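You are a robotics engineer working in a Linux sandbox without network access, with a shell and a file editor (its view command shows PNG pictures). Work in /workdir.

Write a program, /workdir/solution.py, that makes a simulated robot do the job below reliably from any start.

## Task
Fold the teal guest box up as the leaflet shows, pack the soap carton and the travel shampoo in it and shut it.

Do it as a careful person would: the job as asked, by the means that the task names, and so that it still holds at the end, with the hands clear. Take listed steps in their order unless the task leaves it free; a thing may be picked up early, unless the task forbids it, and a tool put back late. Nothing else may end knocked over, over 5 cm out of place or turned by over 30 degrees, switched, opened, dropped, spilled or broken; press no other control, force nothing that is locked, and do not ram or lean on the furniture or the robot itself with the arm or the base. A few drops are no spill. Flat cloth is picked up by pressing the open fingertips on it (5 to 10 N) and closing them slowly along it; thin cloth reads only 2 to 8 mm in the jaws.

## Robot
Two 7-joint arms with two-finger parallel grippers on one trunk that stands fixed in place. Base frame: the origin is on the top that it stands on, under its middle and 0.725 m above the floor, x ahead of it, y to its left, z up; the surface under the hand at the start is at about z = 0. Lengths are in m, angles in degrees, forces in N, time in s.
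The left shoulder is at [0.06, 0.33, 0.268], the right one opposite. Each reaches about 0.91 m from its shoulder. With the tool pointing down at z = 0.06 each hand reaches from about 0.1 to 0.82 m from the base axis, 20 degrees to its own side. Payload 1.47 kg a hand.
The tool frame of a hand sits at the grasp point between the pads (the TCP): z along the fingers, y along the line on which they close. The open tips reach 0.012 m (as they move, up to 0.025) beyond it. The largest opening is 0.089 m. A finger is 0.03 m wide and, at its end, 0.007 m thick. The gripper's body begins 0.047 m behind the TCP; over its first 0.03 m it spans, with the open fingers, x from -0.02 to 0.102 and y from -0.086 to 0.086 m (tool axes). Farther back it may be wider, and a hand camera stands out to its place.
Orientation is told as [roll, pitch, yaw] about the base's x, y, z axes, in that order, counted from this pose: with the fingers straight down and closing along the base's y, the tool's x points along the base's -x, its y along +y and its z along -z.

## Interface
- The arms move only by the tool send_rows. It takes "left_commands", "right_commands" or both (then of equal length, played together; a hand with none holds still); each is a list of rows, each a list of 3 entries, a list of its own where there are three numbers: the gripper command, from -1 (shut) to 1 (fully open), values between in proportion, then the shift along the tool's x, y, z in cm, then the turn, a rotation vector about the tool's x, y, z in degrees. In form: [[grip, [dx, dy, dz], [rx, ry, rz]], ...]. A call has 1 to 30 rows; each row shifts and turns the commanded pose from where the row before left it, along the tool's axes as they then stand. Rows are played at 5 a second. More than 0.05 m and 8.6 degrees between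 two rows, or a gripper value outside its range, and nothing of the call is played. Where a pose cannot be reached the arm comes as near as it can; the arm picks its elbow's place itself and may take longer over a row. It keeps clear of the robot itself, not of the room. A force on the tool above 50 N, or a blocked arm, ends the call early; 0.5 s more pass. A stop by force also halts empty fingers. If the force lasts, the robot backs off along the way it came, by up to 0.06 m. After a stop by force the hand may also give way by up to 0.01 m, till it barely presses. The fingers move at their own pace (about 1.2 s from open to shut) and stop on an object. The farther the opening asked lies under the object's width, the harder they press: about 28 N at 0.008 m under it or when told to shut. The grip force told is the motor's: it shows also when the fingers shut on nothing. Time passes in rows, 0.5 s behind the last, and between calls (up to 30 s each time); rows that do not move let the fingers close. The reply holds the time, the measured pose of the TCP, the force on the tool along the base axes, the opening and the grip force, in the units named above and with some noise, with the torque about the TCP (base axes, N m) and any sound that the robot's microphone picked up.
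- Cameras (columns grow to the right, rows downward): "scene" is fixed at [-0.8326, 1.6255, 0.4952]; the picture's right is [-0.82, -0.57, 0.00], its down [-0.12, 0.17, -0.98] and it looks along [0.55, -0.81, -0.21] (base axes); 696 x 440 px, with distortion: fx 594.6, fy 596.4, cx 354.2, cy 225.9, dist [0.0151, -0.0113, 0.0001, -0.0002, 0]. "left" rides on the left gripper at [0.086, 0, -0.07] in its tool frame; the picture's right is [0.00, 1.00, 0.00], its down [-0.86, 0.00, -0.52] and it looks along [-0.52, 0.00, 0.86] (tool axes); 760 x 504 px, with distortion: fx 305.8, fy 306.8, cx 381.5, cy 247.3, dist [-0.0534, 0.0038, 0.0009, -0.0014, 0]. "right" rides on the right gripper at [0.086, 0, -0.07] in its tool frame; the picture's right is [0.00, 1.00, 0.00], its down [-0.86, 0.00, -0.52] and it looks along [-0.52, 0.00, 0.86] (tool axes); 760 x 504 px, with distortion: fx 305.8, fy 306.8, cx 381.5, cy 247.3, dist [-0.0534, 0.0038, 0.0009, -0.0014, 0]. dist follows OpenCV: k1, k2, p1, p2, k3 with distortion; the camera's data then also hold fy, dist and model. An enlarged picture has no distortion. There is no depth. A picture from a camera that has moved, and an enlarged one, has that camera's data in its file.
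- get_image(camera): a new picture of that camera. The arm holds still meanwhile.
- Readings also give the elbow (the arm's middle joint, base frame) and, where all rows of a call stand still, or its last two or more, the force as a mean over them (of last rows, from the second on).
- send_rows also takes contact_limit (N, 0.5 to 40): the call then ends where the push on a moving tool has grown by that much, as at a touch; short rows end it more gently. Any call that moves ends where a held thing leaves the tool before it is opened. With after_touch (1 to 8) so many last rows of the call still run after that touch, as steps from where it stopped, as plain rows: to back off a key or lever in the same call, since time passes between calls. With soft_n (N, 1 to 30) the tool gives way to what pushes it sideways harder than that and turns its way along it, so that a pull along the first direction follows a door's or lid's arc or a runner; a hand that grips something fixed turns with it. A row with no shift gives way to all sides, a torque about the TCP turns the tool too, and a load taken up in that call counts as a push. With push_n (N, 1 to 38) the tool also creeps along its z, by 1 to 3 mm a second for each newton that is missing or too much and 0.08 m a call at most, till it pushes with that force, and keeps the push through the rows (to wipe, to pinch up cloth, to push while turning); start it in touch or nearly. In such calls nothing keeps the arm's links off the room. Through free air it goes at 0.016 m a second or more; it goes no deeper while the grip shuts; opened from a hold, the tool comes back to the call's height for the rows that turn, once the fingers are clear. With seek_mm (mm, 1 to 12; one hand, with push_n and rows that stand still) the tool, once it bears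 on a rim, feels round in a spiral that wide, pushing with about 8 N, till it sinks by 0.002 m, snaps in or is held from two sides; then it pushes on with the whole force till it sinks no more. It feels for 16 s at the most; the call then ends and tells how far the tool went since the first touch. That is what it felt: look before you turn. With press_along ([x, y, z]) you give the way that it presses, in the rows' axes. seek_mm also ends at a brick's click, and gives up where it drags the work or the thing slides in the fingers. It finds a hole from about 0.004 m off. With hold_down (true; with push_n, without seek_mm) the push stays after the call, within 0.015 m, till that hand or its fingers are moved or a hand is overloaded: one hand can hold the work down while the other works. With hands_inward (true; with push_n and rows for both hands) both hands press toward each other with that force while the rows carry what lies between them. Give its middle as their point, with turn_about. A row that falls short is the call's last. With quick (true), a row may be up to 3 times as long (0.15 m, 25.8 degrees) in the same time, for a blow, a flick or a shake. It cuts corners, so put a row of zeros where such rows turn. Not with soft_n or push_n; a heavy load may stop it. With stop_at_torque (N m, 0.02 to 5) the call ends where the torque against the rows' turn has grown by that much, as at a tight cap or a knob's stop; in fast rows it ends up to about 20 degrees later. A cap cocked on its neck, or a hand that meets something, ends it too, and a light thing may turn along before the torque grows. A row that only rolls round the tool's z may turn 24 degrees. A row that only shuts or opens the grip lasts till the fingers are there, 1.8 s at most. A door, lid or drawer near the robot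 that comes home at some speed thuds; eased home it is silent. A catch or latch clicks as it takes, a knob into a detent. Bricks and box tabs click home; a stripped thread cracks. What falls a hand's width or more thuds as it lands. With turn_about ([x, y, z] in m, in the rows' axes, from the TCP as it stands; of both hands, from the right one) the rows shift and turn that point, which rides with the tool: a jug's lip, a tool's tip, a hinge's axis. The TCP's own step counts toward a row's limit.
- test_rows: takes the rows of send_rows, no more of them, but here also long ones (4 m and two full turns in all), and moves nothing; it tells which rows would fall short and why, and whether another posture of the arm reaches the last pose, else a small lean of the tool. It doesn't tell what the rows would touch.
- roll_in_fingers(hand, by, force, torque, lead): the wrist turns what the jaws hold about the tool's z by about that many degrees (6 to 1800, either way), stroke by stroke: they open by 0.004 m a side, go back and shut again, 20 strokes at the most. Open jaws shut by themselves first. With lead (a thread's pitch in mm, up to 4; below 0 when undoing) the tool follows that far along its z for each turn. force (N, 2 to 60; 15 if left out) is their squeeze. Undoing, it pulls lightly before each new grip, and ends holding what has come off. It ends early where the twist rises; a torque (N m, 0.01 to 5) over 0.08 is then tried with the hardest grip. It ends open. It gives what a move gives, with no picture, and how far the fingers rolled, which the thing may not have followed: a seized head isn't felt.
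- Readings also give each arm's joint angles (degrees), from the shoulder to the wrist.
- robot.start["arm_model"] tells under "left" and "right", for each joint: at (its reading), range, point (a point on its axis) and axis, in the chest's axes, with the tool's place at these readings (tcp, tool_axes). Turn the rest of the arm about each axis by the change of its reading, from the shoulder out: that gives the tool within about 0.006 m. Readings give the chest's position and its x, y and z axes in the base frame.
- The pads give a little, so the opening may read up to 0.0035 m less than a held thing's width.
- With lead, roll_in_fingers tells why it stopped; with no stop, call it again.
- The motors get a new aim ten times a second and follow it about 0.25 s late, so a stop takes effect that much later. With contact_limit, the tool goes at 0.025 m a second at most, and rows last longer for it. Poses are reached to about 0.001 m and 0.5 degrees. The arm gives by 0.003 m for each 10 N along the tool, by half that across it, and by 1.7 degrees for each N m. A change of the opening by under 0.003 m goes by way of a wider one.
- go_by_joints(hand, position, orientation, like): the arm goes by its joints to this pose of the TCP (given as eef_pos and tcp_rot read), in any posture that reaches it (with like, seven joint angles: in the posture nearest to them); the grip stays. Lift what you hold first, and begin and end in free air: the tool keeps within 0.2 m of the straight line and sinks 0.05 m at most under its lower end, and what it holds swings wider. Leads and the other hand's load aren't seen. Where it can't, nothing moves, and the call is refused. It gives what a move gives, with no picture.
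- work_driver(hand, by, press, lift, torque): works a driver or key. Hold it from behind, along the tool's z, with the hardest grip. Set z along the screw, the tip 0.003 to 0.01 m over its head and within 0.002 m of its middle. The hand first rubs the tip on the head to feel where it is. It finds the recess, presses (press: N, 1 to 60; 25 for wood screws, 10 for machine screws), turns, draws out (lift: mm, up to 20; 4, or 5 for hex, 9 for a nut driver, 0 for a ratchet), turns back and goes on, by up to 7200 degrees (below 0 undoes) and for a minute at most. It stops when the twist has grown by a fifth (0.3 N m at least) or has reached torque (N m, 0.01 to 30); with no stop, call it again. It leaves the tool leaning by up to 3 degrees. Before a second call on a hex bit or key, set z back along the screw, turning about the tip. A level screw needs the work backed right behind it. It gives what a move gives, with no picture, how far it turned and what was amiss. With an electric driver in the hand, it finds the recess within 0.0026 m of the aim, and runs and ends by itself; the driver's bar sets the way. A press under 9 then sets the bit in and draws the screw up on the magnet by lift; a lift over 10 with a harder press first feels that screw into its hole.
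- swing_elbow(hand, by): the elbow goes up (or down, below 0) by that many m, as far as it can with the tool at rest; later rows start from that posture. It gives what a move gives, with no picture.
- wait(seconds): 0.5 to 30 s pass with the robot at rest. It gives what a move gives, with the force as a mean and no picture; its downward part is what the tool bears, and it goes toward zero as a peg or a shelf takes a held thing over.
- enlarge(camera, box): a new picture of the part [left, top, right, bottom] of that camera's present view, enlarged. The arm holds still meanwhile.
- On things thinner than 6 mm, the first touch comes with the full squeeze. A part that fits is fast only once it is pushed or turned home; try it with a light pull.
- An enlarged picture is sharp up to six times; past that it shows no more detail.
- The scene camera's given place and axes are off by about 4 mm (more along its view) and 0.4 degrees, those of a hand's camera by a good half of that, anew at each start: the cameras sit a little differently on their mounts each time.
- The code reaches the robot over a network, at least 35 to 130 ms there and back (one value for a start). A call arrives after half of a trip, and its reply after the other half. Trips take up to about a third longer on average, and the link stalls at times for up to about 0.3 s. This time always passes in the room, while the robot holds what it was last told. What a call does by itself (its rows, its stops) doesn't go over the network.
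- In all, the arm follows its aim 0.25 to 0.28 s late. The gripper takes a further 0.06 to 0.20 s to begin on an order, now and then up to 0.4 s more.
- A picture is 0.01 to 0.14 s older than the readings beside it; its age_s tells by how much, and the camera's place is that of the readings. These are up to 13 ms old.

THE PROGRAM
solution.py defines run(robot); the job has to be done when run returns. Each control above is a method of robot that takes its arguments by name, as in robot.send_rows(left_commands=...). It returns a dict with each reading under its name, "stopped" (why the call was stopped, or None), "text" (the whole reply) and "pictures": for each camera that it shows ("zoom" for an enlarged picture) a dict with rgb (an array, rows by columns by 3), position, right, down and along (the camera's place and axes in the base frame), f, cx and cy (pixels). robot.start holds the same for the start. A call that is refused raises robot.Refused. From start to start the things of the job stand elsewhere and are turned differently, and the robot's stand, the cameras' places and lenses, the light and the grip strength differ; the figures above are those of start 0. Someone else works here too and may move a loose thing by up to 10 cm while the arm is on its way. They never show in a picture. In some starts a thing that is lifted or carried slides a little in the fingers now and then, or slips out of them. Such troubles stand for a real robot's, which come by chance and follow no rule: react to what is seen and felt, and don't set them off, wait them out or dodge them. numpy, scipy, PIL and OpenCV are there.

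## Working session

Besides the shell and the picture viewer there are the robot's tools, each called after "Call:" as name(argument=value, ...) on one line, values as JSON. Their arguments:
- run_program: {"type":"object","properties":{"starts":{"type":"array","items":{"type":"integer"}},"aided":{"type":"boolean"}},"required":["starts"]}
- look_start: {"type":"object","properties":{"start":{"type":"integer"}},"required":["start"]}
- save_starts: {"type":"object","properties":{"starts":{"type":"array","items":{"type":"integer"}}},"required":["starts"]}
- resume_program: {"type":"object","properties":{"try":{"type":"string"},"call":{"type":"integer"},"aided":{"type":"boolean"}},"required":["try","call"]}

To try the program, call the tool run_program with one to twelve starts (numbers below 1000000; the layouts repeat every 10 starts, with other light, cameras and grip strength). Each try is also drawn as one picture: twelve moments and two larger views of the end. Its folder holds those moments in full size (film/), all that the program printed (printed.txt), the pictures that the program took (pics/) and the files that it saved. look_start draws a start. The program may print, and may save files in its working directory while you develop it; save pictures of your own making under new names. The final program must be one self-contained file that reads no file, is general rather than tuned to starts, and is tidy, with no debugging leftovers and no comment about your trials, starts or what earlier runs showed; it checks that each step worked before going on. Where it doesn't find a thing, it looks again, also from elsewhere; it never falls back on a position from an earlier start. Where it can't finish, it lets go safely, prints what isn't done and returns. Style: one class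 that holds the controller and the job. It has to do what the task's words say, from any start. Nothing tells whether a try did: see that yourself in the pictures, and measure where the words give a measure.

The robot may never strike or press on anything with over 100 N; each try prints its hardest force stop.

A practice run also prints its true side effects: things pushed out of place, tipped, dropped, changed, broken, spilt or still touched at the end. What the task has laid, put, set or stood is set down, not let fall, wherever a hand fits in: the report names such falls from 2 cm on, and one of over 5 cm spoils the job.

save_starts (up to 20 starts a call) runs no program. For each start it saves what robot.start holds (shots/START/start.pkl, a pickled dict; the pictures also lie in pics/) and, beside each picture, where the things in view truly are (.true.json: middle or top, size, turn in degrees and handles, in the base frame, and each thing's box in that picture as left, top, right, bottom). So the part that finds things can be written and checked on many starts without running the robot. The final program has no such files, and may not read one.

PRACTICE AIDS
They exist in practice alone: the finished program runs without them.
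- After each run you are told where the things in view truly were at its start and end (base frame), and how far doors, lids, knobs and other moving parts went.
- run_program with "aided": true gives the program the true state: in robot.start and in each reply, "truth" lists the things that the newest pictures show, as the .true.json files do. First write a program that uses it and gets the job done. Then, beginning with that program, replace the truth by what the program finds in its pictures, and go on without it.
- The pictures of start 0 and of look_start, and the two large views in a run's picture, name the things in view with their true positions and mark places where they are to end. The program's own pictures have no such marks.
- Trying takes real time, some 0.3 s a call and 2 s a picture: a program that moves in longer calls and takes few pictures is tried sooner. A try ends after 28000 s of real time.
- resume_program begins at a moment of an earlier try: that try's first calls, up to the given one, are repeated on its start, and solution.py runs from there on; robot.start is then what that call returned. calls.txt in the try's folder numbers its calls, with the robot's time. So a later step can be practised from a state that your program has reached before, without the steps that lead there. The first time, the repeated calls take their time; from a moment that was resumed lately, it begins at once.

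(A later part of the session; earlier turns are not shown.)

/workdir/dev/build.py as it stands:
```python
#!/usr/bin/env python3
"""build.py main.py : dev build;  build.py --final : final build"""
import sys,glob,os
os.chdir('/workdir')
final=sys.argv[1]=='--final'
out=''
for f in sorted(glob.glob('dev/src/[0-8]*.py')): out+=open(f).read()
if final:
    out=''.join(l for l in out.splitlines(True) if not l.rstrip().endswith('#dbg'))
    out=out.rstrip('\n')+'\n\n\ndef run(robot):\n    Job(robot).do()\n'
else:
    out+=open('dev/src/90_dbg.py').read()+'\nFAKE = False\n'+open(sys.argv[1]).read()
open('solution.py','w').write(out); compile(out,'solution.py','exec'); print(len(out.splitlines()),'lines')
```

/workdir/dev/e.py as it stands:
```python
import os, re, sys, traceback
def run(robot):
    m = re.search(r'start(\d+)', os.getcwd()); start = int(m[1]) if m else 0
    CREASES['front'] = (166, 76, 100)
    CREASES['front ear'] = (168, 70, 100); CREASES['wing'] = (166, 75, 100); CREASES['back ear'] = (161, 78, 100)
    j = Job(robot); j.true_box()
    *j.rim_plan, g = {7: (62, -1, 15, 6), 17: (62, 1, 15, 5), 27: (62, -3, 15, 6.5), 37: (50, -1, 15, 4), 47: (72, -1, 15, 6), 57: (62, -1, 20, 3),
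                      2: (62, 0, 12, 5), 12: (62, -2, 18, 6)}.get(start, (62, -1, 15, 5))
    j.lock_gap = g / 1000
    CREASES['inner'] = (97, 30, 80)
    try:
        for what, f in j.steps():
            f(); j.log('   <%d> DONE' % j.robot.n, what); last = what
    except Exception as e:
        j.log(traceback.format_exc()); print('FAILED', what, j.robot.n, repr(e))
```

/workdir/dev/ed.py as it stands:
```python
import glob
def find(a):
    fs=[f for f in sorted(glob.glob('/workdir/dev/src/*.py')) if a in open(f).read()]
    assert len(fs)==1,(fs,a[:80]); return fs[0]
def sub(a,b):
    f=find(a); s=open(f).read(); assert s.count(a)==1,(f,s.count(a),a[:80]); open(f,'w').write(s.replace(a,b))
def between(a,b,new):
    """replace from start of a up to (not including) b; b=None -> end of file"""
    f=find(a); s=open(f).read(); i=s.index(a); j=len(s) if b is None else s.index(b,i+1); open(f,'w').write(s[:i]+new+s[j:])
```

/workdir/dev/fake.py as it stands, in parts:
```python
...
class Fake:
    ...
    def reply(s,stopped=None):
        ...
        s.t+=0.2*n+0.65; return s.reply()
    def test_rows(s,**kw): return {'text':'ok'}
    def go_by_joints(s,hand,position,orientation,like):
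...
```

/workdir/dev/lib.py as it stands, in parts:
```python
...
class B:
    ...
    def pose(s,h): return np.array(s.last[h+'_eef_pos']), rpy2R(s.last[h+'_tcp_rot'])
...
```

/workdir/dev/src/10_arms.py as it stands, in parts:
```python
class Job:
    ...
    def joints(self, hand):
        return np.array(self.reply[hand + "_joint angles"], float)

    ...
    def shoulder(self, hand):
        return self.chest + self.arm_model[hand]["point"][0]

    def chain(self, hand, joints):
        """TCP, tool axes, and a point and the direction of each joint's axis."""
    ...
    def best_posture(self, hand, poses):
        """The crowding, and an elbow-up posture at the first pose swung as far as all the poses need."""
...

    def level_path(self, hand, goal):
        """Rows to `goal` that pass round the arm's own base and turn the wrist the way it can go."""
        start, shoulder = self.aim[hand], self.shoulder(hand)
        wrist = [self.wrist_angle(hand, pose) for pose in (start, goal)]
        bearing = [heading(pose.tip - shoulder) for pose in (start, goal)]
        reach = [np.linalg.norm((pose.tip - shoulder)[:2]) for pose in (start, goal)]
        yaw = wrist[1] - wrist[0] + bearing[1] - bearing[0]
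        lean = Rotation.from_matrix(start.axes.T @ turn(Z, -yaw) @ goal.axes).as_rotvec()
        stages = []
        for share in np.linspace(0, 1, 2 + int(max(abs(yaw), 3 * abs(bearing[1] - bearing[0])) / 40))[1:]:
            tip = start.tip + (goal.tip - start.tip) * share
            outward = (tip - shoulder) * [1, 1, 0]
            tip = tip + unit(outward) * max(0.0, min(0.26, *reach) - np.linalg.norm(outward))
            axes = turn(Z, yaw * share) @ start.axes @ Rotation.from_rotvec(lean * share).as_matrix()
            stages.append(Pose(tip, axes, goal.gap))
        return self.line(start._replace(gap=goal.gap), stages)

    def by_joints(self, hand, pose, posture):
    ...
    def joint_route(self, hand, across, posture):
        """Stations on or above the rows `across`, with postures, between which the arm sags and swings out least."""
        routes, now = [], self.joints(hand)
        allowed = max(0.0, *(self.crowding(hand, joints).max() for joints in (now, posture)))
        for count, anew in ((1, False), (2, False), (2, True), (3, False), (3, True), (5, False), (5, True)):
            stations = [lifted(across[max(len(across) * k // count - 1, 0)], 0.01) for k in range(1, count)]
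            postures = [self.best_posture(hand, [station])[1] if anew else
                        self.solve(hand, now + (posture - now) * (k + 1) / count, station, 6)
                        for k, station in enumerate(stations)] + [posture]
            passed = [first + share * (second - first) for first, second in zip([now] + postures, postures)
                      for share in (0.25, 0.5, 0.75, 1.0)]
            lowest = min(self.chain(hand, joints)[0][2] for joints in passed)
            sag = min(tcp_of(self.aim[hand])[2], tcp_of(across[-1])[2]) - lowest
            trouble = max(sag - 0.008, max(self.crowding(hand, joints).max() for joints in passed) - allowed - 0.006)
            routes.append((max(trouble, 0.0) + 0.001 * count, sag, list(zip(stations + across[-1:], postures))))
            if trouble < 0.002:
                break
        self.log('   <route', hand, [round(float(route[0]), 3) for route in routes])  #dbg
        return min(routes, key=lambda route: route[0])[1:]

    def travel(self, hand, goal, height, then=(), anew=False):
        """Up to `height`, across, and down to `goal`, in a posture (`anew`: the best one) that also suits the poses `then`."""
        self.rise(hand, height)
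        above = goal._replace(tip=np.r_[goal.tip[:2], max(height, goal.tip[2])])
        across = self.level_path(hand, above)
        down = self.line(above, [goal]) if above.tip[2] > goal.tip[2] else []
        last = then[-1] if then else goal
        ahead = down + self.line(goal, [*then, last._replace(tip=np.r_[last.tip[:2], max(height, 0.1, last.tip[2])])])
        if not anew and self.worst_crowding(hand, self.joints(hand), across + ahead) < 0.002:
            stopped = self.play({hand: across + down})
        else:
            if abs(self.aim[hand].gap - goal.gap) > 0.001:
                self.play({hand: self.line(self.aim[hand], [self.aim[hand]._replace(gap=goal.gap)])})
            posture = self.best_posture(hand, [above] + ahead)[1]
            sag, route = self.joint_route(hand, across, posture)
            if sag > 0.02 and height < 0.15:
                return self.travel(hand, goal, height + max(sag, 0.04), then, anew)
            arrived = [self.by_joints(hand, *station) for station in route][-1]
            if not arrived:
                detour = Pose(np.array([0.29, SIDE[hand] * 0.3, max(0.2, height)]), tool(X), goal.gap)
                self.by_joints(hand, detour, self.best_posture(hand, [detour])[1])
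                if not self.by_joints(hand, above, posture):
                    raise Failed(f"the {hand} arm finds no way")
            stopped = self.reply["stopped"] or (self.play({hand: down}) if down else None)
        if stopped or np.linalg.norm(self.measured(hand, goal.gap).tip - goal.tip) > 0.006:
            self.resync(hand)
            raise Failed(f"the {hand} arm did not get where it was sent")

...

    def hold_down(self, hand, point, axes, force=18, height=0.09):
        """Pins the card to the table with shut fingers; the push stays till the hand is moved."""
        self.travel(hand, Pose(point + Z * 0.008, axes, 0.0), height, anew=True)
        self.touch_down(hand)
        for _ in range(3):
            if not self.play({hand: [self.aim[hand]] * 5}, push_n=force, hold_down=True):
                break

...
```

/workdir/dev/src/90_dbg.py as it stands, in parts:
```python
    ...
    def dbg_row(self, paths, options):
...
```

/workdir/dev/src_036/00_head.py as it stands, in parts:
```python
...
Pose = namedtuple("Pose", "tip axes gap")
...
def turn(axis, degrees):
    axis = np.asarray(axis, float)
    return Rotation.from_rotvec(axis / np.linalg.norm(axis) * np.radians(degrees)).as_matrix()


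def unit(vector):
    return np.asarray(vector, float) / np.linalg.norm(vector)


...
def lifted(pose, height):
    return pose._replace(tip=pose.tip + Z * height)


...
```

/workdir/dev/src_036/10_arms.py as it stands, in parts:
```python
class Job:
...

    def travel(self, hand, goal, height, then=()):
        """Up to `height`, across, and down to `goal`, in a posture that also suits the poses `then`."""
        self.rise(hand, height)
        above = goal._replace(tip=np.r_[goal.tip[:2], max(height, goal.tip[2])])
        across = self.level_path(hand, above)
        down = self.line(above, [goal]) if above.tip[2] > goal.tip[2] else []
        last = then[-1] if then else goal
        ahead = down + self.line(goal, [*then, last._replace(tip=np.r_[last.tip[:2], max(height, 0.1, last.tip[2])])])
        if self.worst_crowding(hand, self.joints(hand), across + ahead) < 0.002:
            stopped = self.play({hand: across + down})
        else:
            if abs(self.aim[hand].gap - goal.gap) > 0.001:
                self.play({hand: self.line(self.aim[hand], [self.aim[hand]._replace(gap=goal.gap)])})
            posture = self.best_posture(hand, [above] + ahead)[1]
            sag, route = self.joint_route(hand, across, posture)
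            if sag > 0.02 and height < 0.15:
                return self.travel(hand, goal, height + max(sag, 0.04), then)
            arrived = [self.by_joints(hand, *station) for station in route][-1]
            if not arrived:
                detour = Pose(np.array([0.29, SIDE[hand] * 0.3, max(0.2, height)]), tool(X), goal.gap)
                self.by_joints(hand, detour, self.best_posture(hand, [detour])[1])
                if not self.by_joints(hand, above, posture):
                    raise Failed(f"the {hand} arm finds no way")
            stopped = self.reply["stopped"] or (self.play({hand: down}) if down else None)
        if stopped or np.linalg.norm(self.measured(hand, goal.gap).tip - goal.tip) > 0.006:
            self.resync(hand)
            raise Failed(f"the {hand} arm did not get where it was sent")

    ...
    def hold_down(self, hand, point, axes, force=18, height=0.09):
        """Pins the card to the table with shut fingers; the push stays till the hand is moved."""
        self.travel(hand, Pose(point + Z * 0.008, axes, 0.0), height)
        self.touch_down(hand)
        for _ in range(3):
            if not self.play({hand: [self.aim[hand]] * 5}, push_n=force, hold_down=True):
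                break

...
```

```bash
cd /workdir/dev; python3 - <<'EOF'
from ed import *
sub('''def travel(self, hand, goal, height, then=(), anew=False):
        """Up to `height`, across, and down to `goal`, in a posture (`anew`: the best one) that also suits the poses `then`."""''','''def travel(self, hand, goal, height, then=()):
        """Up to `height`, across, and down to `goal`, in a posture that also suits the poses `then`."""''')
sub('if not anew and self.worst','if self.worst')
sub('then, anew)','then)')
sub('''        self.travel(hand, Pose(point + Z * 0.008, axes, 0.0), height, anew=True)
''','''        self.travel(hand, Pose(point + Z * 0.008, axes, 0.0), height)
        self.raise_elbow(hand)
''')
sub('''    def hold_down(self''','''    def raise_elbow(self, hand):
        """An arm presses steadily only with its elbow up."""
        postures = self.joints(hand), self.best_posture(hand, [self.aim[hand]])[1]
        now, best = (self.chain(hand, joints)[2][3][2] for joints in postures)
        if best - now > 0.015:
            self.reply = self.robot.swing_elbow(hand=hand, by=float(best - now))
            self.dbg_row({hand: []}, {})  #dbg

    def hold_down(self''')
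EOF
python3 - <<'E'
s=open('/workdir/dev/fake.py').read()
s=s.replace("    def test_rows(s","    def swing_elbow(s,hand,by):\n        s.q[hand]=s.k.best_posture(hand,[s.p[hand]])[1]; s.t+=2; return s.reply()\n    def test_rows(s")
open('/workdir/dev/fake.py','w').write(s)
E
sed -i 's/57: (62, -1, 20, 3)/57: (62, -1, 17, 3)/; s/12: (62, -2, 18, 6)/12: (62, -2, 16, 6)/' e.py; cd ..;  python3 dev/build.py dev/e.py; (TILT=17 TH=0.008 python3 dev/fake.py 7 6 &  TH=0.008 python3 dev/fake.py 2 4; wait) 2>&1 | cut -c1-200
```

```text
1316 lines
LOCK 1
LOCK -1
== 7 t= 19 38 82 147 298 385 454 515 561 calls 290
   <pick soap right 1 30 <carry left 0.0088 4 <pick soap right 1 0 <pick shampoo left 1 -15 <pick shampoo left 1 0 drags 0
     travel<park<make_room hands -dist -0.008
     sweep_front_ear<crease_front_ears hands -dist -0.013
     pinch<crease_lid_flaps hands -dist -0.016
     set_gap<grip_card<pinch hands -dist -0.016
     set_gap<let_go<crease_lid_flaps hands -dist -0.016
LOCK -1
LOCK 1
== 6 t= 27 45 88 163 321 409 480 541 581 calls 314
   <pick soap left 1 30 <carry left 0.007600000000000001 8 <pick soap left 1 0 <pick shampoo right 1 -15 <pick shampoo right 1 0 drags 0
     fold_flap<raise_a_handle<crease_front_wall hands -dist -0.015
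     sweep_front_ear<crease_front_ears hands -dist -0.013
     rise<travel<hold_down l crowd0 0.025
     travel<pinch<raise_back l crowd1 0.010
     travel<set_down<pack_one l crowd0 0.009
LOCK 1
LOCK -1
== 2 t= 21 41 89 163 318 407 474 535 575 calls 306
   <pick soap right 1 -15 <carry left 0.0085 5 <pick soap right 1 0 <pick shampoo left 1 30 <pick shampoo left 1 0 drags 0
     travel<pick<clear_place r crowd0 0.013
     travel<hold_down<fold_flap r crowd0 0.028
     travel<hold_down<fold_flap r crowd2 0.032
     travel<hold_down<fold_flap r crowd1 0.012
     fold_flap<raise_a_handle<crease_front_wall l crowd8 0.017
     fold_flap<raise_a_handle<crease_front_wall hands -dist -0.011
     sweep_front_ear<crease_front_ears hands -dist -0.013
     travel<pinch<raise_back r crowd1 0.011
     travel<set_down<pack_one r crowd0 0.009
LOCK 1
LOCK -1
== 4 t= 25 50 92 167 322 411 481 549 589 calls 342
   <pick shampoo right 1 -52 <carry left 0.007000000000000001 10 <pick soap left 1 -15 <pick soap left 1 0 <pick shampoo right 1 0 drags 0
     sweep_front_ear<crease_front_ears hands -dist -0.013
     travel<pinch<raise_back r crowd1 0.010
```

```bash
cd /workdir/dev; python3 - <<'EOF'
from ed import *
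sub('self.best_posture(hand, [self.aim[hand]])[1]\n        now','self.best_posture(hand, [self.aim[hand], lifted(self.aim[hand], 0.1)])[1]\n        now')
EOF
sed -i 's/s.k.best_posture(hand,\[s.p\[hand\]\])/s.k.best_posture(hand,[s.p[hand],s.m.lifted(s.p[hand],0.1)])/' fake.py; cd ..;  python3 dev/build.py dev/e.py; (TILT=17 TH=0.008 python3 dev/fake.py 6 &  TH=0.008 python3 dev/fake.py 2 ; wait) 2>&1 | cut -c1-200; grep -n "hold_down" /tmp/fake2/log.txt | head -8 | cut -c1-220; grep -n -B6 -m1 "hold_down" /tmp/fake2/log.txt | cut -c1-220
```

```text
1316 lines
LOCK 1
LOCK -1
== 2 t= 21 41 89 163 318 407 474 535 575 calls 306
   <pick soap right 1 -15 <carry left 0.0085 5 <pick soap right 1 0 <pick shampoo left 1 30 <pick shampoo left 1 0 drags 0
     travel<pick<clear_place r crowd0 0.013
     travel<hold_down<fold_flap r crowd0 0.028
     travel<hold_down<fold_flap r crowd2 0.032
     travel<hold_down<fold_flap r crowd1 0.012
     fold_flap<raise_a_handle<crease_front_wall l crowd8 0.017
     fold_flap<raise_a_handle<crease_front_wall hands -dist -0.011
     sweep_front_ear<crease_front_ears hands -dist -0.013
     travel<pinch<raise_back r crowd1 0.011
     travel<set_down<pack_one r crowd0 0.009
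LOCK -1
LOCK 1
== 6 t= 27 45 88 163 320 409 480 540 580 calls 314
   <pick soap left 1 30 <carry left 0.007600000000000001 8 <pick soap left 1 0 <pick shampoo right 1 -15 <pick shampoo right 1 0 drags 0
     fold_flap<raise_a_handle<crease_front_wall hands -dist -0.015
     sweep_front_ear<crease_front_ears hands -dist -0.013
     travel<pinch<raise_back l crowd1 0.010
     travel<set_down<pack_one l crowd0 0.009
36:[24 48s] travel<hold_down<fold_flap r p=[ 0.29  -0.345  0.1  ] b=[-466.    -0.5  100. ] e=[0. 0. 0.]/0 F=[0. 0. 0.] w=2.0 j=[ -26  -39    9  168   24   58 -123] 
38:[25 51s] by_joints<travel<hold_down r p=[ 0.252 -0.204  0.107] b=[-320.3   -8.2  106.8] e=[0. 0. 0.]/0 F=[0. 0. 0.] w=2.0 CROWD2=0.032 j=[ 10 -67  31 178  35  59 -23] 
39:[26 54s] by_joints<travel<hold_down r p=[ 0.193 -0.075  0.104] b=[-179.3    7.3  103.6] e=[ 0.  0. -0.]/0 F=[0. 0. 0.] w=2.0 j=[ 15 -44  54 159  36  56  63] 
40:[27 57s] by_joints<travel<hold_down r p=[0.14  0.075 0.09 ] b=[-20.   11.7  90. ] e=[0. 0. 0.]/0 F=[0. 0. 0.] w=2.0 j=[ 78  -1   0 138   0  42 169] 
41:[28 58s] travel<hold_down<fold_flap r p=[0.14  0.075 0.008] b=[-20.   11.7   8. ] e=[0. 0. 0.]/0 F=[0. 0. 0.] w=2.0 j=[ 78  11   0 141   0  28 169] 
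42:[29 59s] touch_down<hold_down<fold_flap r p=[ 0.14   0.075 -0.003] b=[-20.   11.7  -3. ] e=[0. 0. 0.]/0 F=[0. 0. 0.] w=2.0 j=[ 78  13   0 141   0  26 169] 
43:[30 61s] hold_down<fold_flap<once r p=[ 0.14   0.075 -0.003] b=[-20.   11.7  -3. ] e=[0. 0. 0.]/0 F=[0. 0. 0.] w=2.0 j=[ 78  13   0 141   0  26 169] 
104:[88 166s] rise<travel<hold_down r p=[ 0.298 -0.103  0.09 ] b=[-128.   -8.   90.] e=[0. 0. 0.]/0 F=[0. 0. 0.] w=2.0 j=[  4 -22  41 154  20  45 118] 
30-[19 39s] touch_down<set_down<put_aside r p=[ 0.29  -0.345  0.003] b=[-466.    -0.5    2.9] e=[0. 0. 0.]/0 F=[0. 0. 0.] w=50.0 j=[ -21  -15   10  172   36   31 -134] 
31-[20 40s] set_gap<set_down<put_aside r p=[ 0.29  -0.345  0.003] b=[-466.    -0.5    2.9] e=[0. 0. 0.]/0 F=[0. 0. 0.] w=58.0 j=[ -21  -14   10  172   36   30 -134] 
32-[21 41s] rise<set_down<put_aside r p=[ 0.29  -0.345  0.1  ] b=[-466.    -0.5  100. ] e=[0. 0. 0.]/0 F=[0. 0. 0.] w=58.0 j=[ -26  -39    9  168   24   58 -123] 
33-[22 43s] travel<fold_flap<once l p=[0.29 0.48 0.26] b=[ 318.5 -255.9  260. ] e=[0. 0. 0.]/0 F=[0. 0. 0.] w=2.0 j=[-33 -41   0 142   0  79 -33] 
34-   <route left [0.001]
35-[23 46s] by_joints<travel<fold_flap l p=[0.282 0.122 0.076] b=[ -20. -138.   76.] e=[0. 0. 0.]/0 F=[0. 0. 0.] w=2.0 j=[ 28 -20  16 160   9  40  55] 
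36:[24 48s] travel<hold_down<fold_flap r p=[ 0.29  -0.345  0.1  ] b=[-466.    -0.5  100. ] e=[0. 0. 0.]/0 F=[0. 0. 0.] w=2.0 j=[ -26  -39    9  168   24   58 -123] 
```

```bash
cd /workdir/dev; python3 - <<'EOF'
from ed import *
sub('''            stations = [lifted(across[max(len(across) * k // count - 1, 0)], 0.01) for k in range(1, count)]
''','''            stations = [self.at_arms_length(hand, lifted(across[max(len(across) * k // count - 1, 0)], 0.01), 0.265)
                        for k in range(1, count)]
''')
sub('''            tip = start.tip + (goal.tip - start.tip) * share
            outward = (tip - shoulder) * [1, 1, 0]
            tip = tip + unit(outward) * max(0.0, min(0.26, *reach) - np.linalg.norm(outward))
            axes = turn(Z, yaw * share) @ start.axes @ Rotation.from_rotvec(lean * share).as_matrix()
            stages.append(Pose(tip, axes, goal.gap))
''','''            axes = turn(Z, yaw * share) @ start.axes @ Rotation.from_rotvec(lean * share).as_matrix()
            stage = Pose(start.tip + (goal.tip - start.tip) * share, axes, goal.gap)
            stages.append(self.at_arms_length(hand, stage, min(0.26, *reach)))
''')
sub('''    def level_path(self''','''    def at_arms_length(self, hand, pose, least):
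        outward = (pose.tip - self.shoulder(hand)) * [1, 1, 0]
        return pose._replace(tip=pose.tip + unit(outward) * max(0.0, least - np.linalg.norm(outward)))

    def level_path(self''')
EOF
cd ..;  python3 dev/build.py dev/e.py; (TH=0.012 python3 dev/fake.py 1 9 &  TH=0.012 python3 dev/fake.py 2 4 ; wait) 2>&1 | grep -v LOCK | cut -c1-200
```

```text
1319 lines
== 1 t= 22 44 96 162 316 405 454 517 557 calls 294
   <pick soap left -1 0 <carry left 0.0085 5 <pick soap left 1 0 <pick shampoo left 1 0 drags 1
     travel<hold_down<fold_flap hands -dist -0.016
     fold_flap<raise_a_handle<crease_front_wall hands -dist -0.011
     sweep_front_ear<crease_front_ears hands -dist -0.013
== 9 t= 23 44 131 206 360 449 501 564 604 calls 319
   <pick soap left 1 0 <carry left 0.0082 6 <pick soap left 1 0 <pick shampoo left 1 0 drags 3
     fold_flap<raise_a_handle<crease_front_wall hands -dist -0.010
     sweep_front_ear<crease_front_ears hands -dist -0.013
== 2 t= 21 41 89 163 318 407 474 535 575 calls 306
   <pick soap right 1 -15 <carry left 0.0085 5 <pick soap right 1 0 <pick shampoo left 1 30 <pick shampoo left 1 0 drags 0
     travel<pick<clear_place r crowd0 0.013
     travel<hold_down<fold_flap r crowd0 0.026
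     fold_flap<raise_a_handle<crease_front_wall l crowd8 0.017
     fold_flap<raise_a_handle<crease_front_wall hands -dist -0.011
     sweep_front_ear<crease_front_ears hands -dist -0.013
== 4 t= 25 50 94 169 324 413 483 551 591 calls 344
   <pick shampoo right 1 -52 <carry left 0.007000000000000001 10 <pick soap left 1 -15 <pick soap left 1 0 <pick shampoo right 1 0 drags 0
     sweep_front_ear<crease_front_ears hands -dist -0.013
```

```bash
cd /workdir; sed -n 34,42p /tmp/fake2/log.txt | cut -c1-200; grep -n "CROWD\|<route" runs/036_start2/log.txt | head -12 | cut -c1-200
```

```text
   <route left [0.001]
[23 46s] by_joints<travel<fold_flap l p=[0.282 0.122 0.076] b=[ -20. -138.   76.] e=[0. 0. 0.]/0 F=[0. 0. 0.] w=2.0 j=[ 28 -20  16 160   9  40  55] 
[24 48s] travel<hold_down<fold_flap r p=[ 0.29  -0.345  0.1  ] b=[-466.    -0.5  100. ] e=[0. 0. 0.]/0 F=[0. 0. 0.] w=2.0 j=[ -26  -39    9  168   24   58 -123] 
   <route right [0.03, 0.078, 0.047, 0.074, 0.022, 0.085, 0.025]
[25 51s] by_joints<travel<hold_down r p=[ 0.282 -0.185  0.107] b=[-310.9  -42.6  106.8] e=[0. 0. 0.]/0 F=[0. 0. 0.] w=2.0 j=[  1 -55  39 172  42  53 -28] 
[26 54s] by_joints<travel<hold_down r p=[ 0.193 -0.075  0.104] b=[-179.3    7.3  103.6] e=[ 0.  0. -0.]/0 F=[0. 0. 0.] w=2.0 j=[ 15 -44  54 159  36  56  63] 
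[27 57s] by_joints<travel<hold_down r p=[0.14  0.075 0.09 ] b=[-20.   11.7  90. ] e=[0. 0. 0.]/0 F=[0. 0. 0.] w=2.0 j=[ 78  -1   0 138   0  42 169] 
[28 58s] travel<hold_down<fold_flap r p=[0.14  0.075 0.008] b=[-20.   11.7   8. ] e=[0. 0. 0.]/0 F=[0. 0. 0.] w=2.0 j=[ 78  11   0 141   0  28 169] 
[29 59s] touch_down<hold_down<fold_flap r p=[ 0.14   0.075 -0.003] b=[-20.   11.7  -3. ] e=[0. 0. 0.]/0 F=[0. 0. 0.] w=2.0 j=[ 78  13   0 141   0  26 169] 
1:   <route right [0.001]
3:   <route left [0.001]
9:   <route right [0.001]
15:   <route left [0.001]
27:   <route right [0.001]
28:[17 25s] by_joints<travel<pick r p=[ 0.165 -0.148  0.1  ] b=[-240.4   56.8  100.3] e=[-0.5  0.1  0.3]/0 F=[0.0, 1.0, -0.7] w=77.9 CROWD0=0.013 j=[ 18 -46  50 162  27  68 132] 
33:[22 31s] pick<repeat<clear_place r p=[ 0.165 -0.159  0.056] b=[-250.3   59.8   55.8] e=[0.1 0.1 0.2]/0 F=[-0.3, 0.3, -1.4] w=51.8 CROWD0=0.018 j=[ 26 -35  44 167  20  56 140] 
34:[23 32s] rise<travel<set_down r p=[ 0.165 -0.159  0.06 ] b=[-250.7   60.5   59.8] e=[-0.4 -0.4 -0.2]/0 F=[-0.3, -0.3, -1.1] w=51.8 CROWD0=0.021 j=[ 27 -36  43 167  20  57 140] 
35:   <route right [0.001]
46:   <route left [0.001]
50:   <route right [0.032, 0.098, 0.063, 0.099, 0.029, 0.111, 0.062]
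51:[36 59s] by_joints<travel<hold_down r p=[ 0.252 -0.204  0.106] b=[-319.7   -8.1  106.1] e=[-0.2  0.6 -0.7]/0 F=[0.0, 0.2, -0.3] w=0.0 CROWD2=0.033 j=[  9 -67  33 178  36  59 -24] 
```

Call:
run_program(starts=[7,17,27,37,47,57,2,12,1,4,6,9], aided=true)

```text
start 7: the program ran to its end; ended at 426 s after 270 calls; force stops 3, the hardest at 66 N; side effects: guestbox left back ear is still touched; guestbox right inner is still touched; picture: runs/037_start7/film.png
truly, at the start (base frame, m): teal guest box middle [0.161, -0.031, 0.001], turned 97.0 degrees; soap carton middle [0.205, -0.251, 0.014], turned 101.0 degrees; teal guest box inside top [0.157, -0.031, 0.002], turned 97.0 degrees; travel shampoo middle [0.242, 0.413, 0.011], turned 156.0 degrees; teal guest box left front ear middle [0.26, -0.134, 0.001], turned to -0.0 degrees (shut 90.0, open 0.0); teal guest box right front ear middle [0.233, 0.093, 0.001], turned to -0.0 degrees (shut 90.0, open 0.0); teal guest box front wall middle [0.248, -0.021, 0.001], turned to 0.0 degrees (shut 90.0, open 0.0); teal guest box left wall top middle [0.178, -0.181, 0.001], turned to -0.0 degrees (shut 90.0, open 0.0); teal guest box left outer wall middle [0.175, -0.15, 0.001], turned to 0.0 degrees (shut 90.0, open 0.0); teal guest box left inner wall middle [0.182, -0.212, 0.001], turned to -0.0 degrees (shut 90.0, open 0.0); teal guest box right inner wall middle [0.14, 0.15, 0.001], turned to -0.0 degrees (shut 90.0, open 0.0); teal guest box right wall top middle [0.144, 0.119, 0.001], turned to -0.0 degrees (shut 90.0, open 0.0); teal guest box right outer wall middle [0.147, 0.088, 0.001], turned to -0.0 degrees (shut 90.0, open 0.0); teal guest box left back ear middle [0.089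, -0.154, 0.001], turned to -0.0 degrees (shut 90.0, open 0.0)
truly, at the end (base frame, m): teal guest box middle [0.291, 0.001, 0.001], turned 87.0 degrees; soap carton middle [0.289, -0.363, 0.012], turned 90.0 degrees; teal guest box inside top [0.287, 0.001, 0.002], turned 87.0 degrees; travel shampoo middle [0.242, 0.413, 0.011], turned 156.0 degrees; teal guest box right wall top middle [0.296, 0.1, 0.058], turned to -90.0 degrees (shut 90.0, open 0.0); teal guest box right inner wall middle [0.296, 0.091, 0.085], turned to 118.2 degrees (shut 90.0, open 0.0); teal guest box left back ear middle [0.254, -0.084, 0.029], turned to 93.8 degrees (shut 90.0, open 0.0); teal guest box right outer wall middle [0.296, 0.094, 0.03], turned to 84.4 degrees (shut 90.0, open 0.0); teal guest box right front ear middle [0.333, 0.088, 0.032], turned to 88.4 degrees (shut 90.0, open 0.0); teal guest box right back ear middle [0.262, 0.091, 0.029], turned to 89.1 degrees (shut 90.0, open 0.0); teal guest box left outer wall middle [0.285, -0.119, 0.007], turned to 11.8 degrees (shut 90.0, open 0.0); teal guest box left front ear middle [0.324, -0.091, 0.032], turned to 85.7 degrees (shut 90.0, open 0.0); teal guest box left wall top middle [0.284, -0.149, 0.014], turned to 1.2 degrees (shut 90.0, open 0.0); teal guest box left inner wall middle [0.283, -0.164, 0.04], turned to 50.1 degrees (shut 90.0, open 0.0); teal guest box back wall middle [0.232, 0.004, 0.03], turned to 88.6 degrees (shut 90.0, open 0.0); teal guest box left lid wing middle [0.186, -0.098, 0.103], turned to 0.3 degrees (shut 90.0, open 0.0)
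truly, parts that move: teal guest box left front ear turns from 90 (shut) to 0 (open) degrees: -0 at the start, -49.7 to 168.4 on the way, 85.7 at the end; teal guest box right front ear turns from 90 (shut) to 0 (open) degrees: -0 at the start, -49.7 to 169.4 on the way, 88.4 at the end; teal guest box front wall turns from 90 (shut) to 0 (open) degrees: 0 at the start, 0 to 156.8 on the way, 81.5 at the end; teal guest box left wall top turns from 90 (shut) to 0 (open) degrees: -0 at the start, -0 to 12.4 on the way, 1.2 at the end; teal guest box left outer wall turns from 90 (shut) to 0 (open) degrees: 0 at the start, -0.1 to 40.9 on the way, 11.8 at the end; teal guest box left inner wall turns from 90 (shut) to 0 (open) degrees: -0 at the start, -0 to 101.2 on the way, 50.1 at the end; teal guest box right inner wall turns from 90 (shut) to 0 (open) degrees: -0 at the start, -0 to 153.5 on the way, 118.2 at the end; teal guest box right wall top turns from 90 (shut) to 0 (open) degrees: -0 at the start, -140 to 52.6 on the way, -90 at the end
[254 406s] roll_side<set_up_walls l p=[0.295 0.09  45] row 2 (left hand): the force on the tool passed its limit at 57 N 
[255 408s] roll_side<set_up_walls l p=[0.296 0.091 45] row 6 (left hand): the force on the tool passed its limit at 66 N 
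[257 409s] roll_side<set_up_walls l p=[0.297 0.092 43] row 6 (left hand): the force on the tool passed its limit at 63 N 
NO LOCK
FAILED set up and lock the walls 270 GiveUp('no lock')

start 17: the program ran to its end; ended at 390 s after 253 calls; force stops 3, the hardest at 66 N; side effects: guestbox right front ear is still touched; guestbox left back ear is still touched; guestbox right side is still touched; guestbox right roll is still touched; guestbox right inner is still touched; picture: runs/037_start17/film.png
truly, at the start (base frame, m): teal guest box middle [0.161, -0.031, 0.001], turned 97.0 degrees; soap carton middle [0.205, -0.251, 0.014], turned 101.0 degrees; teal guest box inside top [0.157, -0.031, 0.002], turned 97.0 degrees; travel shampoo middle [0.242, 0.413, 0.011], turned 156.0 degrees; teal guest box left front ear middle [0.26, -0.134, 0.001], turned to -0.0 degrees (shut 90.0, open 0.0); teal guest box front wall middle [0.248, -0.021, 0.001], turned to 0.0 degrees (shut 90.0, open 0.0); teal guest box left outer wall middle [0.175, -0.15, 0.001], turned to 0.0 degrees (shut 90.0, open 0.0); teal guest box left wall top middle [0.178, -0.181, 0.001], turned to -0.0 degrees (shut 90.0, open 0.0); teal guest box left inner wall middle [0.182, -0.212, 0.001], turned to -0.0 degrees (shut 90.0, open 0.0); teal guest box right front ear middle [0.233, 0.093, 0.001], turned to -0.0 degrees (shut 90.0, open 0.0); teal guest box right inner wall middle [0.14, 0.15, 0.001], turned to -0.0 degrees (shut 90.0, open 0.0); teal guest box left back ear middle [0.089, -0.154, 0.001], turned to -0.0 degrees (shut 90.0, open 0.0); teal guest box right wall top middle [0.144, 0.119, 0.001], turned to -0.0 degrees (shut 90.0, open 0.0); teal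 guest box right outer wall middle [0.147, 0.088, 0.001], turned to -0.0 degrees (shut 90.0, open 0.0); teal guest box back wall middle [0.074, -0.041, 0.001], turned to -0.0 degrees (shut 90.0, open 0.0)
truly, at the end (base frame, m): teal guest box middle [0.295, 0.0, 0.001], turned 90.0 degrees; soap carton middle [0.289, -0.365, 0.012], turned 90.0 degrees; teal guest box inside top [0.291, 0.0, 0.002], turned 90.0 degrees; travel shampoo middle [0.242, 0.413, 0.011], turned 156.0 degrees; teal guest box right wall top middle [0.295, 0.098, 0.061], turned to 6.6 degrees (shut 90.0, open 0.0); teal guest box right inner wall middle [0.295, 0.091, 0.091], turned to 15.5 degrees (shut 90.0, open 0.0); teal guest box left back ear middle [0.26, -0.087, 0.03], turned to 92.6 degrees (shut 90.0, open 0.0); teal guest box right outer wall middle [0.295, 0.095, 0.03], turned to 82.8 degrees (shut 90.0, open 0.0); teal guest box right back ear middle [0.261, 0.089, 0.03], turned to 88.8 degrees (shut 90.0, open 0.0); teal guest box right front ear middle [0.335, 0.077, 0.032], turned to 116.2 degrees (shut 90.0, open 0.0); teal guest box left outer wall middle [0.294, -0.119, 0.007], turned to 10.9 degrees (shut 90.0, open 0.0); teal guest box left front ear middle [0.331, -0.09, 0.032], turned to 86.3 degrees (shut 90.0, open 0.0); teal guest box left wall top middle [0.294, -0.15, 0.013], turned to 1.2 degrees (shut 90.0, open 0.0); teal guest box left inner wall middle [0.294, -0.166, 0.038], turned to 49.9 degrees (shut 90.0, open 0.0); teal guest box left lid wing middle [0.192, -0.103, 0.103], turned to 0.2 degrees (shut 90.0, open 0.0); teal guest box back wall middle [0.234, 0.001, 0.03], turned to 86.8 degrees (shut 90.0, open 0.0)
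truly, parts that move: teal guest box left front ear turns from 90 (shut) to 0 (open) degrees: -0 at the start, -50.8 to 170.4 on the way, 86.3 at the end; teal guest box front wall turns from 90 (shut) to 0 (open) degrees: 0 at the start, 0 to 157.2 on the way, 81.4 at the end; teal guest box left outer wall turns from 90 (shut) to 0 (open) degrees: 0 at the start, -0.1 to 33.2 on the way, 10.9 at the end; teal guest box left wall top turns from 90 (shut) to 0 (open) degrees: -0 at the start, -0 to 12.4 on the way, 1.2 at the end; teal guest box left inner wall turns from 90 (shut) to 0 (open) degrees: -0 at the start, -0 to 100.7 on the way, 49.9 at the end; teal guest box right front ear turns from 90 (shut) to 0 (open) degrees: -0 at the start, -50.8 to 169.7 on the way, 116.2 at the end; teal guest box right inner wall turns from 90 (shut) to 0 (open) degrees: -0 at the start, -0 to 73.7 on the way, 15.5 at the end; teal guest box left back ear turns from 90 (shut) to 0 (open) degrees: -0 at the start, -0 to 162.8 on the way, 92.6 at the end
[237 374s] roll_side<set_up_walls l p=[0.295 0.084 41] row 3 (left hand): the force on the tool passed its limit at 64 N 
[238 376s] roll_side<set_up_walls l p=[0.295 0.087 39] row 6 (left hand): the force on the tool passed its limit at 61 N 
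[240 377s] roll_side<set_up_walls l p=[0.296 0.088 40] row 4 (left hand): the force on the tool passed its limit at 66 N 
NO LOCK
FAILED set up and lock the walls 253 GiveUp('no lock')

start 27: the program ran to its end; ended at 398 s after 256 calls; force stops 4, the hardest at 67 N; side effects: guestbox left back ear is still touched; guestbox right side is still touched; guestbox right roll is still touched; guestbox right inner is still touched; picture: runs/037_start27/film.png
truly, at the start (base frame, m): teal guest box middle [0.161, -0.031, 0.001], turned 97.0 degrees; soap carton middle [0.205, -0.251, 0.014], turned 101.0 degrees; teal guest box inside top [0.157, -0.031, 0.002], turned 97.0 degrees; travel shampoo middle [0.242, 0.413, 0.011], turned 156.0 degrees; teal guest box left front ear middle [0.26, -0.134, 0.001], turned to -0.0 degrees (shut 90.0, open 0.0); teal guest box right front ear middle [0.233, 0.093, 0.001], turned to -0.0 degrees (shut 90.0, open 0.0); teal guest box front wall middle [0.248, -0.021, 0.001], turned to 0.0 degrees (shut 90.0, open 0.0); teal guest box left wall top middle [0.178, -0.181, 0.001], turned to -0.0 degrees (shut 90.0, open 0.0); teal guest box left outer wall middle [0.175, -0.15, 0.001], turned to 0.0 degrees (shut 90.0, open 0.0); teal guest box left inner wall middle [0.182, -0.212, 0.001], turned to -0.0 degrees (shut 90.0, open 0.0); teal guest box right wall top middle [0.144, 0.119, 0.001], turned to -0.0 degrees (shut 90.0, open 0.0); teal guest box right outer wall middle [0.147, 0.088, 0.001], turned to -0.0 degrees (shut 90.0, open 0.0); teal guest box right inner wall middle [0.14, 0.15, 0.001], turned to -0.0 degrees (shut 90.0, open 0.0); teal guest box left back ear middle [0.089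, -0.154, 0.001], turned to -0.0 degrees (shut 90.0, open 0.0); teal guest box right back ear middle [0.063, 0.073, 0.001], turned to -0.0 degrees (shut 90.0, open 0.0)
truly, at the end (base frame, m): teal guest box middle [0.292, -0.003, 0.001], turned 88.0 degrees; soap carton middle [0.29, -0.365, 0.012], turned 90.0 degrees; teal guest box inside top [0.288, -0.003, 0.002], turned 88.0 degrees; travel shampoo middle [0.242, 0.413, 0.011], turned 156.0 degrees; teal guest box right wall top middle [0.295, 0.096, 0.061], turned to 6.1 degrees (shut 90.0, open 0.0); teal guest box right inner wall middle [0.295, 0.086, 0.09], turned to 22.2 degrees (shut 90.0, open 0.0); teal guest box left back ear middle [0.256, -0.089, 0.029], turned to 92.7 degrees (shut 90.0, open 0.0); teal guest box right outer wall middle [0.295, 0.092, 0.03], turned to 81.8 degrees (shut 90.0, open 0.0); teal guest box right front ear middle [0.331, 0.085, 0.032], turned to 88.0 degrees (shut 90.0, open 0.0); teal guest box right back ear middle [0.262, 0.087, 0.029], turned to 89.0 degrees (shut 90.0, open 0.0); teal guest box left outer wall middle [0.288, -0.122, 0.009], turned to 14.7 degrees (shut 90.0, open 0.0); teal guest box left front ear middle [0.326, -0.095, 0.032], turned to 85.4 degrees (shut 90.0, open 0.0); teal guest box left wall top middle [0.287, -0.152, 0.017], turned to 1.2 degrees (shut 90.0, open 0.0); teal guest box left inner wall middle [0.287, -0.166, 0.043], turned to 50.9 degrees (shut 90.0, open 0.0); teal guest box back wall middle [0.233, -0.001, 0.03], turned to 89.0 degrees (shut 90.0, open 0.0); teal guest box left lid wing middle [0.189, -0.104, 0.103], turned to 0.4 degrees (shut 90.0, open 0.0)
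truly, parts that move: teal guest box left front ear turns from 90 (shut) to 0 (open) degrees: -0 at the start, -65.6 to 168.3 on the way, 85.4 at the end; teal guest box right front ear turns from 90 (shut) to 0 (open) degrees: -0 at the start, -65.6 to 169.1 on the way, 88 at the end; teal guest box front wall turns from 90 (shut) to 0 (open) degrees: 0 at the start, 0 to 161 on the way, 82.5 at the end; teal guest box left wall top turns from 90 (shut) to 0 (open) degrees: -0 at the start, -0 to 12.3 on the way, 1.2 at the end; teal guest box left outer wall turns from 90 (shut) to 0 (open) degrees: 0 at the start, -0.1 to 53.5 on the way, 14.7 at the end; teal guest box left inner wall turns from 90 (shut) to 0 (open) degrees: -0 at the start, -0 to 102.3 on the way, 50.9 at the end; teal guest box right wall top turns from 90 (shut) to 0 (open) degrees: -0 at the start, -18.5 to 92.5 on the way, 6.1 at the end; teal guest box right outer wall turns from 90 (shut) to 0 (open) degrees: -0 at the start, -0.1 to 90.5 on the way, 81.8 at the end
[29 52s] hold_down<fold_flap<once r p=[ 0.151 -0.0 7] row 3 (right hand): the force on the tool passed its limit at 50 N 
[240 381s] roll_side<set_up_walls l p=[0.293 0.082 47] row 3 (left hand): the force on the tool passed its limit at 62 N 
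[241 383s] roll_side<set_up_walls l p=[0.294 0.085 46] row 6 (left hand): the force on the tool passed its limit at 67 N 
[243 384s] roll_side<set_up_walls l p=[0.295 0.085 44] row 5 (left hand): the force on the tool passed its limit at 67 N 
NO LOCK
FAILED set up and lock the walls 256 GiveUp('no lock')

start 37: the program ran to its end; ended at 389 s after 252 calls; force stops 3, the hardest at 69 N; side effects: guestbox left back ear is still touched; guestbox right side is still touched; guestbox right roll is still touched; picture: runs/037_start37/film.png
truly, at the start (base frame, m): teal guest box middle [0.161, -0.031, 0.001], turned 97.0 degrees; soap carton middle [0.205, -0.251, 0.014], turned 101.0 degrees; teal guest box inside top [0.157, -0.031, 0.002], turned 97.0 degrees; travel shampoo middle [0.242, 0.413, 0.011], turned 156.0 degrees; teal guest box left front ear middle [0.26, -0.134, 0.001], turned to -0.0 degrees (shut 90.0, open 0.0); teal guest box front wall middle [0.248, -0.021, 0.001], turned to 0.0 degrees (shut 90.0, open 0.0); teal guest box left inner wall middle [0.182, -0.212, 0.001], turned to -0.0 degrees (shut 90.0, open 0.0); teal guest box left wall top middle [0.178, -0.181, 0.001], turned to -0.0 degrees (shut 90.0, open 0.0); teal guest box left outer wall middle [0.175, -0.15, 0.001], turned to 0.0 degrees (shut 90.0, open 0.0); teal guest box right front ear middle [0.233, 0.093, 0.001], turned to -0.0 degrees (shut 90.0, open 0.0); teal guest box right inner wall middle [0.14, 0.15, 0.001], turned to -0.0 degrees (shut 90.0, open 0.0); teal guest box left back ear middle [0.089, -0.154, 0.001], turned to -0.0 degrees (shut 90.0, open 0.0); teal guest box right outer wall middle [0.147, 0.088, 0.001], turned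 to -0.0 degrees (shut 90.0, open 0.0)
truly, at the end (base frame, m): teal guest box middle [0.293, 0.003, 0.001], turned 89.0 degrees; soap carton middle [0.29, -0.363, 0.012], turned 90.0 degrees; teal guest box inside top [0.289, 0.003, 0.002], turned 89.0 degrees; travel shampoo middle [0.242, 0.413, 0.011], turned 156.0 degrees; teal guest box right inner wall middle [0.294, 0.093, 0.09], turned to 18.1 degrees (shut 90.0, open 0.0); teal guest box right wall top middle [0.295, 0.102, 0.061], turned to 10.0 degrees (shut 90.0, open 0.0); teal guest box left back ear middle [0.259, -0.084, 0.03], turned to 92.5 degrees (shut 90.0, open 0.0); teal guest box right outer wall middle [0.294, 0.098, 0.03], turned to 81.1 degrees (shut 90.0, open 0.0); teal guest box right back ear middle [0.261, 0.092, 0.03], turned to 88.7 degrees (shut 90.0, open 0.0); teal guest box right front ear middle [0.331, 0.092, 0.032], turned to 87.8 degrees (shut 90.0, open 0.0); teal guest box left outer wall middle [0.292, -0.117, 0.007], turned to 11.6 degrees (shut 90.0, open 0.0); teal guest box left front ear middle [0.329, -0.087, 0.032], turned to 88.1 degrees (shut 90.0, open 0.0); teal guest box left wall top middle [0.292, -0.147, 0.013], turned to 1.2 degrees (shut 90.0, open 0.0); teal guest box left inner wall middle [0.292, -0.162, 0.04], turned to 51.7 degrees (shut 90.0, open 0.0); teal guest box back wall middle [0.234, 0.003, 0.03], turned to 87.7 degrees (shut 90.0, open 0.0); teal guest box left lid wing middle [0.19, -0.101, 0.102], turned to 0.3 degrees (shut 90.0, open 0.0)
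truly, parts that move: teal guest box left front ear turns from 90 (shut) to 0 (open) degrees: -0 at the start, -55.5 to 167.2 on the way, 88.1 at the end; teal guest box front wall turns from 90 (shut) to 0 (open) degrees: 0 at the start, 0 to 158.4 on the way, 82.4 at the end; teal guest box left inner wall turns from 90 (shut) to 0 (open) degrees: -0 at the start, -0 to 103.9 on the way, 51.7 at the end; teal guest box left wall top turns from 90 (shut) to 0 (open) degrees: -0 at the start, -0 to 12.8 on the way, 1.2 at the end; teal guest box left outer wall turns from 90 (shut) to 0 (open) degrees: 0 at the start, -0.1 to 40 on the way, 11.6 at the end; teal guest box right front ear turns from 90 (shut) to 0 (open) degrees: -0 at the start, -55.5 to 170 on the way, 87.8 at the end; teal guest box right inner wall turns from 90 (shut) to 0 (open) degrees: -0 at the start, -0 to 76.1 on the way, 18.1 at the end; teal guest box left back ear turns from 90 (shut) to 0 (open) degrees: -0 at the start, -0 to 163.7 on the way, 92.5 at the end
[236 373s] roll_side<set_up_walls l p=[0.292 0.086 33] row 3 (left hand): the force on the tool passed its limit at 66 N 
[237 374s] roll_side<set_up_walls l p=[0.293 0.089 32] row 4 (left hand): the force on the tool passed its limit at 69 N 
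[239 376s] roll_side<set_up_walls l p=[0.294 0.089 32] row 4 (left hand): the force on the tool passed its limit at 65 N 
NO LOCK
FAILED set up and lock the walls 252 GiveUp('no lock')

start 47: the program ran to its end; ended at 498 s after 307 calls; force stops 4, the hardest at 50 N; side effects: guestbox right inner is still touched; guestbox left inner is still touched; guestbox right side is still touched; guestbox right roll is still touched; picture: runs/037_start47/film.png
truly, at the start (base frame, m): teal guest box middle [0.161, -0.031, 0.001], turned 97.0 degrees; soap carton middle [0.205, -0.251, 0.014], turned 101.0 degrees; travel shampoo middle [0.242, 0.413, 0.011], turned 156.0 degrees; teal guest box left front ear middle [0.26, -0.134, 0.001], turned to -0.0 degrees (shut 90.0, open 0.0); teal guest box front wall middle [0.248, -0.021, 0.001], turned to 0.0 degrees (shut 90.0, open 0.0); teal guest box left wall top middle [0.178, -0.181, 0.001], turned to -0.0 degrees (shut 90.0, open 0.0); teal guest box left inner wall middle [0.182, -0.212, 0.001], turned to -0.0 degrees (shut 90.0, open 0.0); teal guest box left outer wall middle [0.175, -0.15, 0.001], turned to 0.0 degrees (shut 90.0, open 0.0); teal guest box left back ear middle [0.089, -0.154, 0.001], turned to -0.0 degrees (shut 90.0, open 0.0)
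truly, at the end (base frame, m): teal guest box middle [0.293, -0.012, 0.001], turned 88.0 degrees; soap carton middle [0.289, -0.363, 0.012], turned 90.0 degrees; teal guest box inside top [0.289, -0.012, 0.002], turned 88.0 degrees; travel shampoo middle [0.242, 0.413, 0.011], turned 156.0 degrees; teal guest box right outer wall middle [0.296, 0.079, 0.03], turned to 90.4 degrees (shut 90.0, open 0.0); teal guest box right inner wall middle [0.295, 0.074, 0.032], turned to 103.0 degrees (shut 90.0, open 0.0); teal guest box right wall top middle [0.296, 0.076, 0.06], turned to 77.3 degrees (shut 90.0, open 0.0); teal guest box right back ear middle [0.263, 0.077, 0.028], turned to 90.0 degrees (shut 90.0, open 0.0); teal guest box left back ear middle [0.259, -0.096, 0.028], turned to 98.0 degrees (shut 90.0, open 0.0); teal guest box left front ear middle [0.324, -0.098, 0.029], turned to 97.9 degrees (shut 90.0, open 0.0); teal guest box right front ear middle [0.329, 0.076, 0.029], turned to 90.0 degrees (shut 90.0, open 0.0); teal guest box left inner wall middle [0.29, -0.129, 0.008], turned to 43.6 degrees (shut 90.0, open 0.0); teal guest box left outer wall middle [0.29, -0.132, 0.003], turned to 2.9 degrees (shut 90.0, open 0.0); teal guest box left wall top middle [0.289, -0.159, 0.006], turned to 131.5 degrees (shut 90.0, open 0.0); teal guest box back wall middle [0.235, -0.01, 0.03], turned to 90.9 degrees (shut 90.0, open 0.0); teal guest box front wall middle [0.352, -0.014, 0.03], turned to 89.1 degrees (shut 90.0, open 0.0)
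truly, parts that move: teal guest box left front ear turns from 90 (shut) to 0 (open) degrees: -0 at the start, -55.1 to 169.2 on the way, 97.9 at the end; teal guest box front wall turns from 90 (shut) to 0 (open) degrees: 0 at the start, 0 to 158.1 on the way, 89.1 at the end; teal guest box left wall top turns from 90 (shut) to 0 (open) degrees: -0 at the start, -5.4 to 131.5 on the way, 131.5 at the end; teal guest box left inner wall turns from 90 (shut) to 0 (open) degrees: -0 at the start, -0 to 77.4 on the way, 43.6 at the end; teal guest box left outer wall turns from 90 (shut) to 0 (open) degrees: 0 at the start, 0 to 94.2 on the way, 2.9 at the end; teal guest box left back ear turns from 90 (shut) to 0 (open) degrees: -0 at the start, -0 to 162.7 on the way, 98 at the end; teal guest box back wall turns from 90 (shut) to 0 (open) degrees: -0 at the start, -0.6 to 91.3 on the way, 90.9 at the end; teal guest box right outer wall turns from 90 (shut) to 0 (open) degrees: -0 at the start, -0.1 to 91 on the way, 90.4 at the end
[29 50s] hold_down<fold_flap<once r p=[ 0.152 -0.0 3] row 3 (right hand): the force on the tool passed its limit at 50 N 
[30 51s] hold_down<fold_flap<once r p=[ 0.152 -0.0 3] row 4 (right hand): the force on the tool passed its limit at 50 N 
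[31 52s] hold_down<fold_flap<once r p=[ 0.152 -0.0 4] row 4 (right hand): the force on the tool passed its limit at 50 N 
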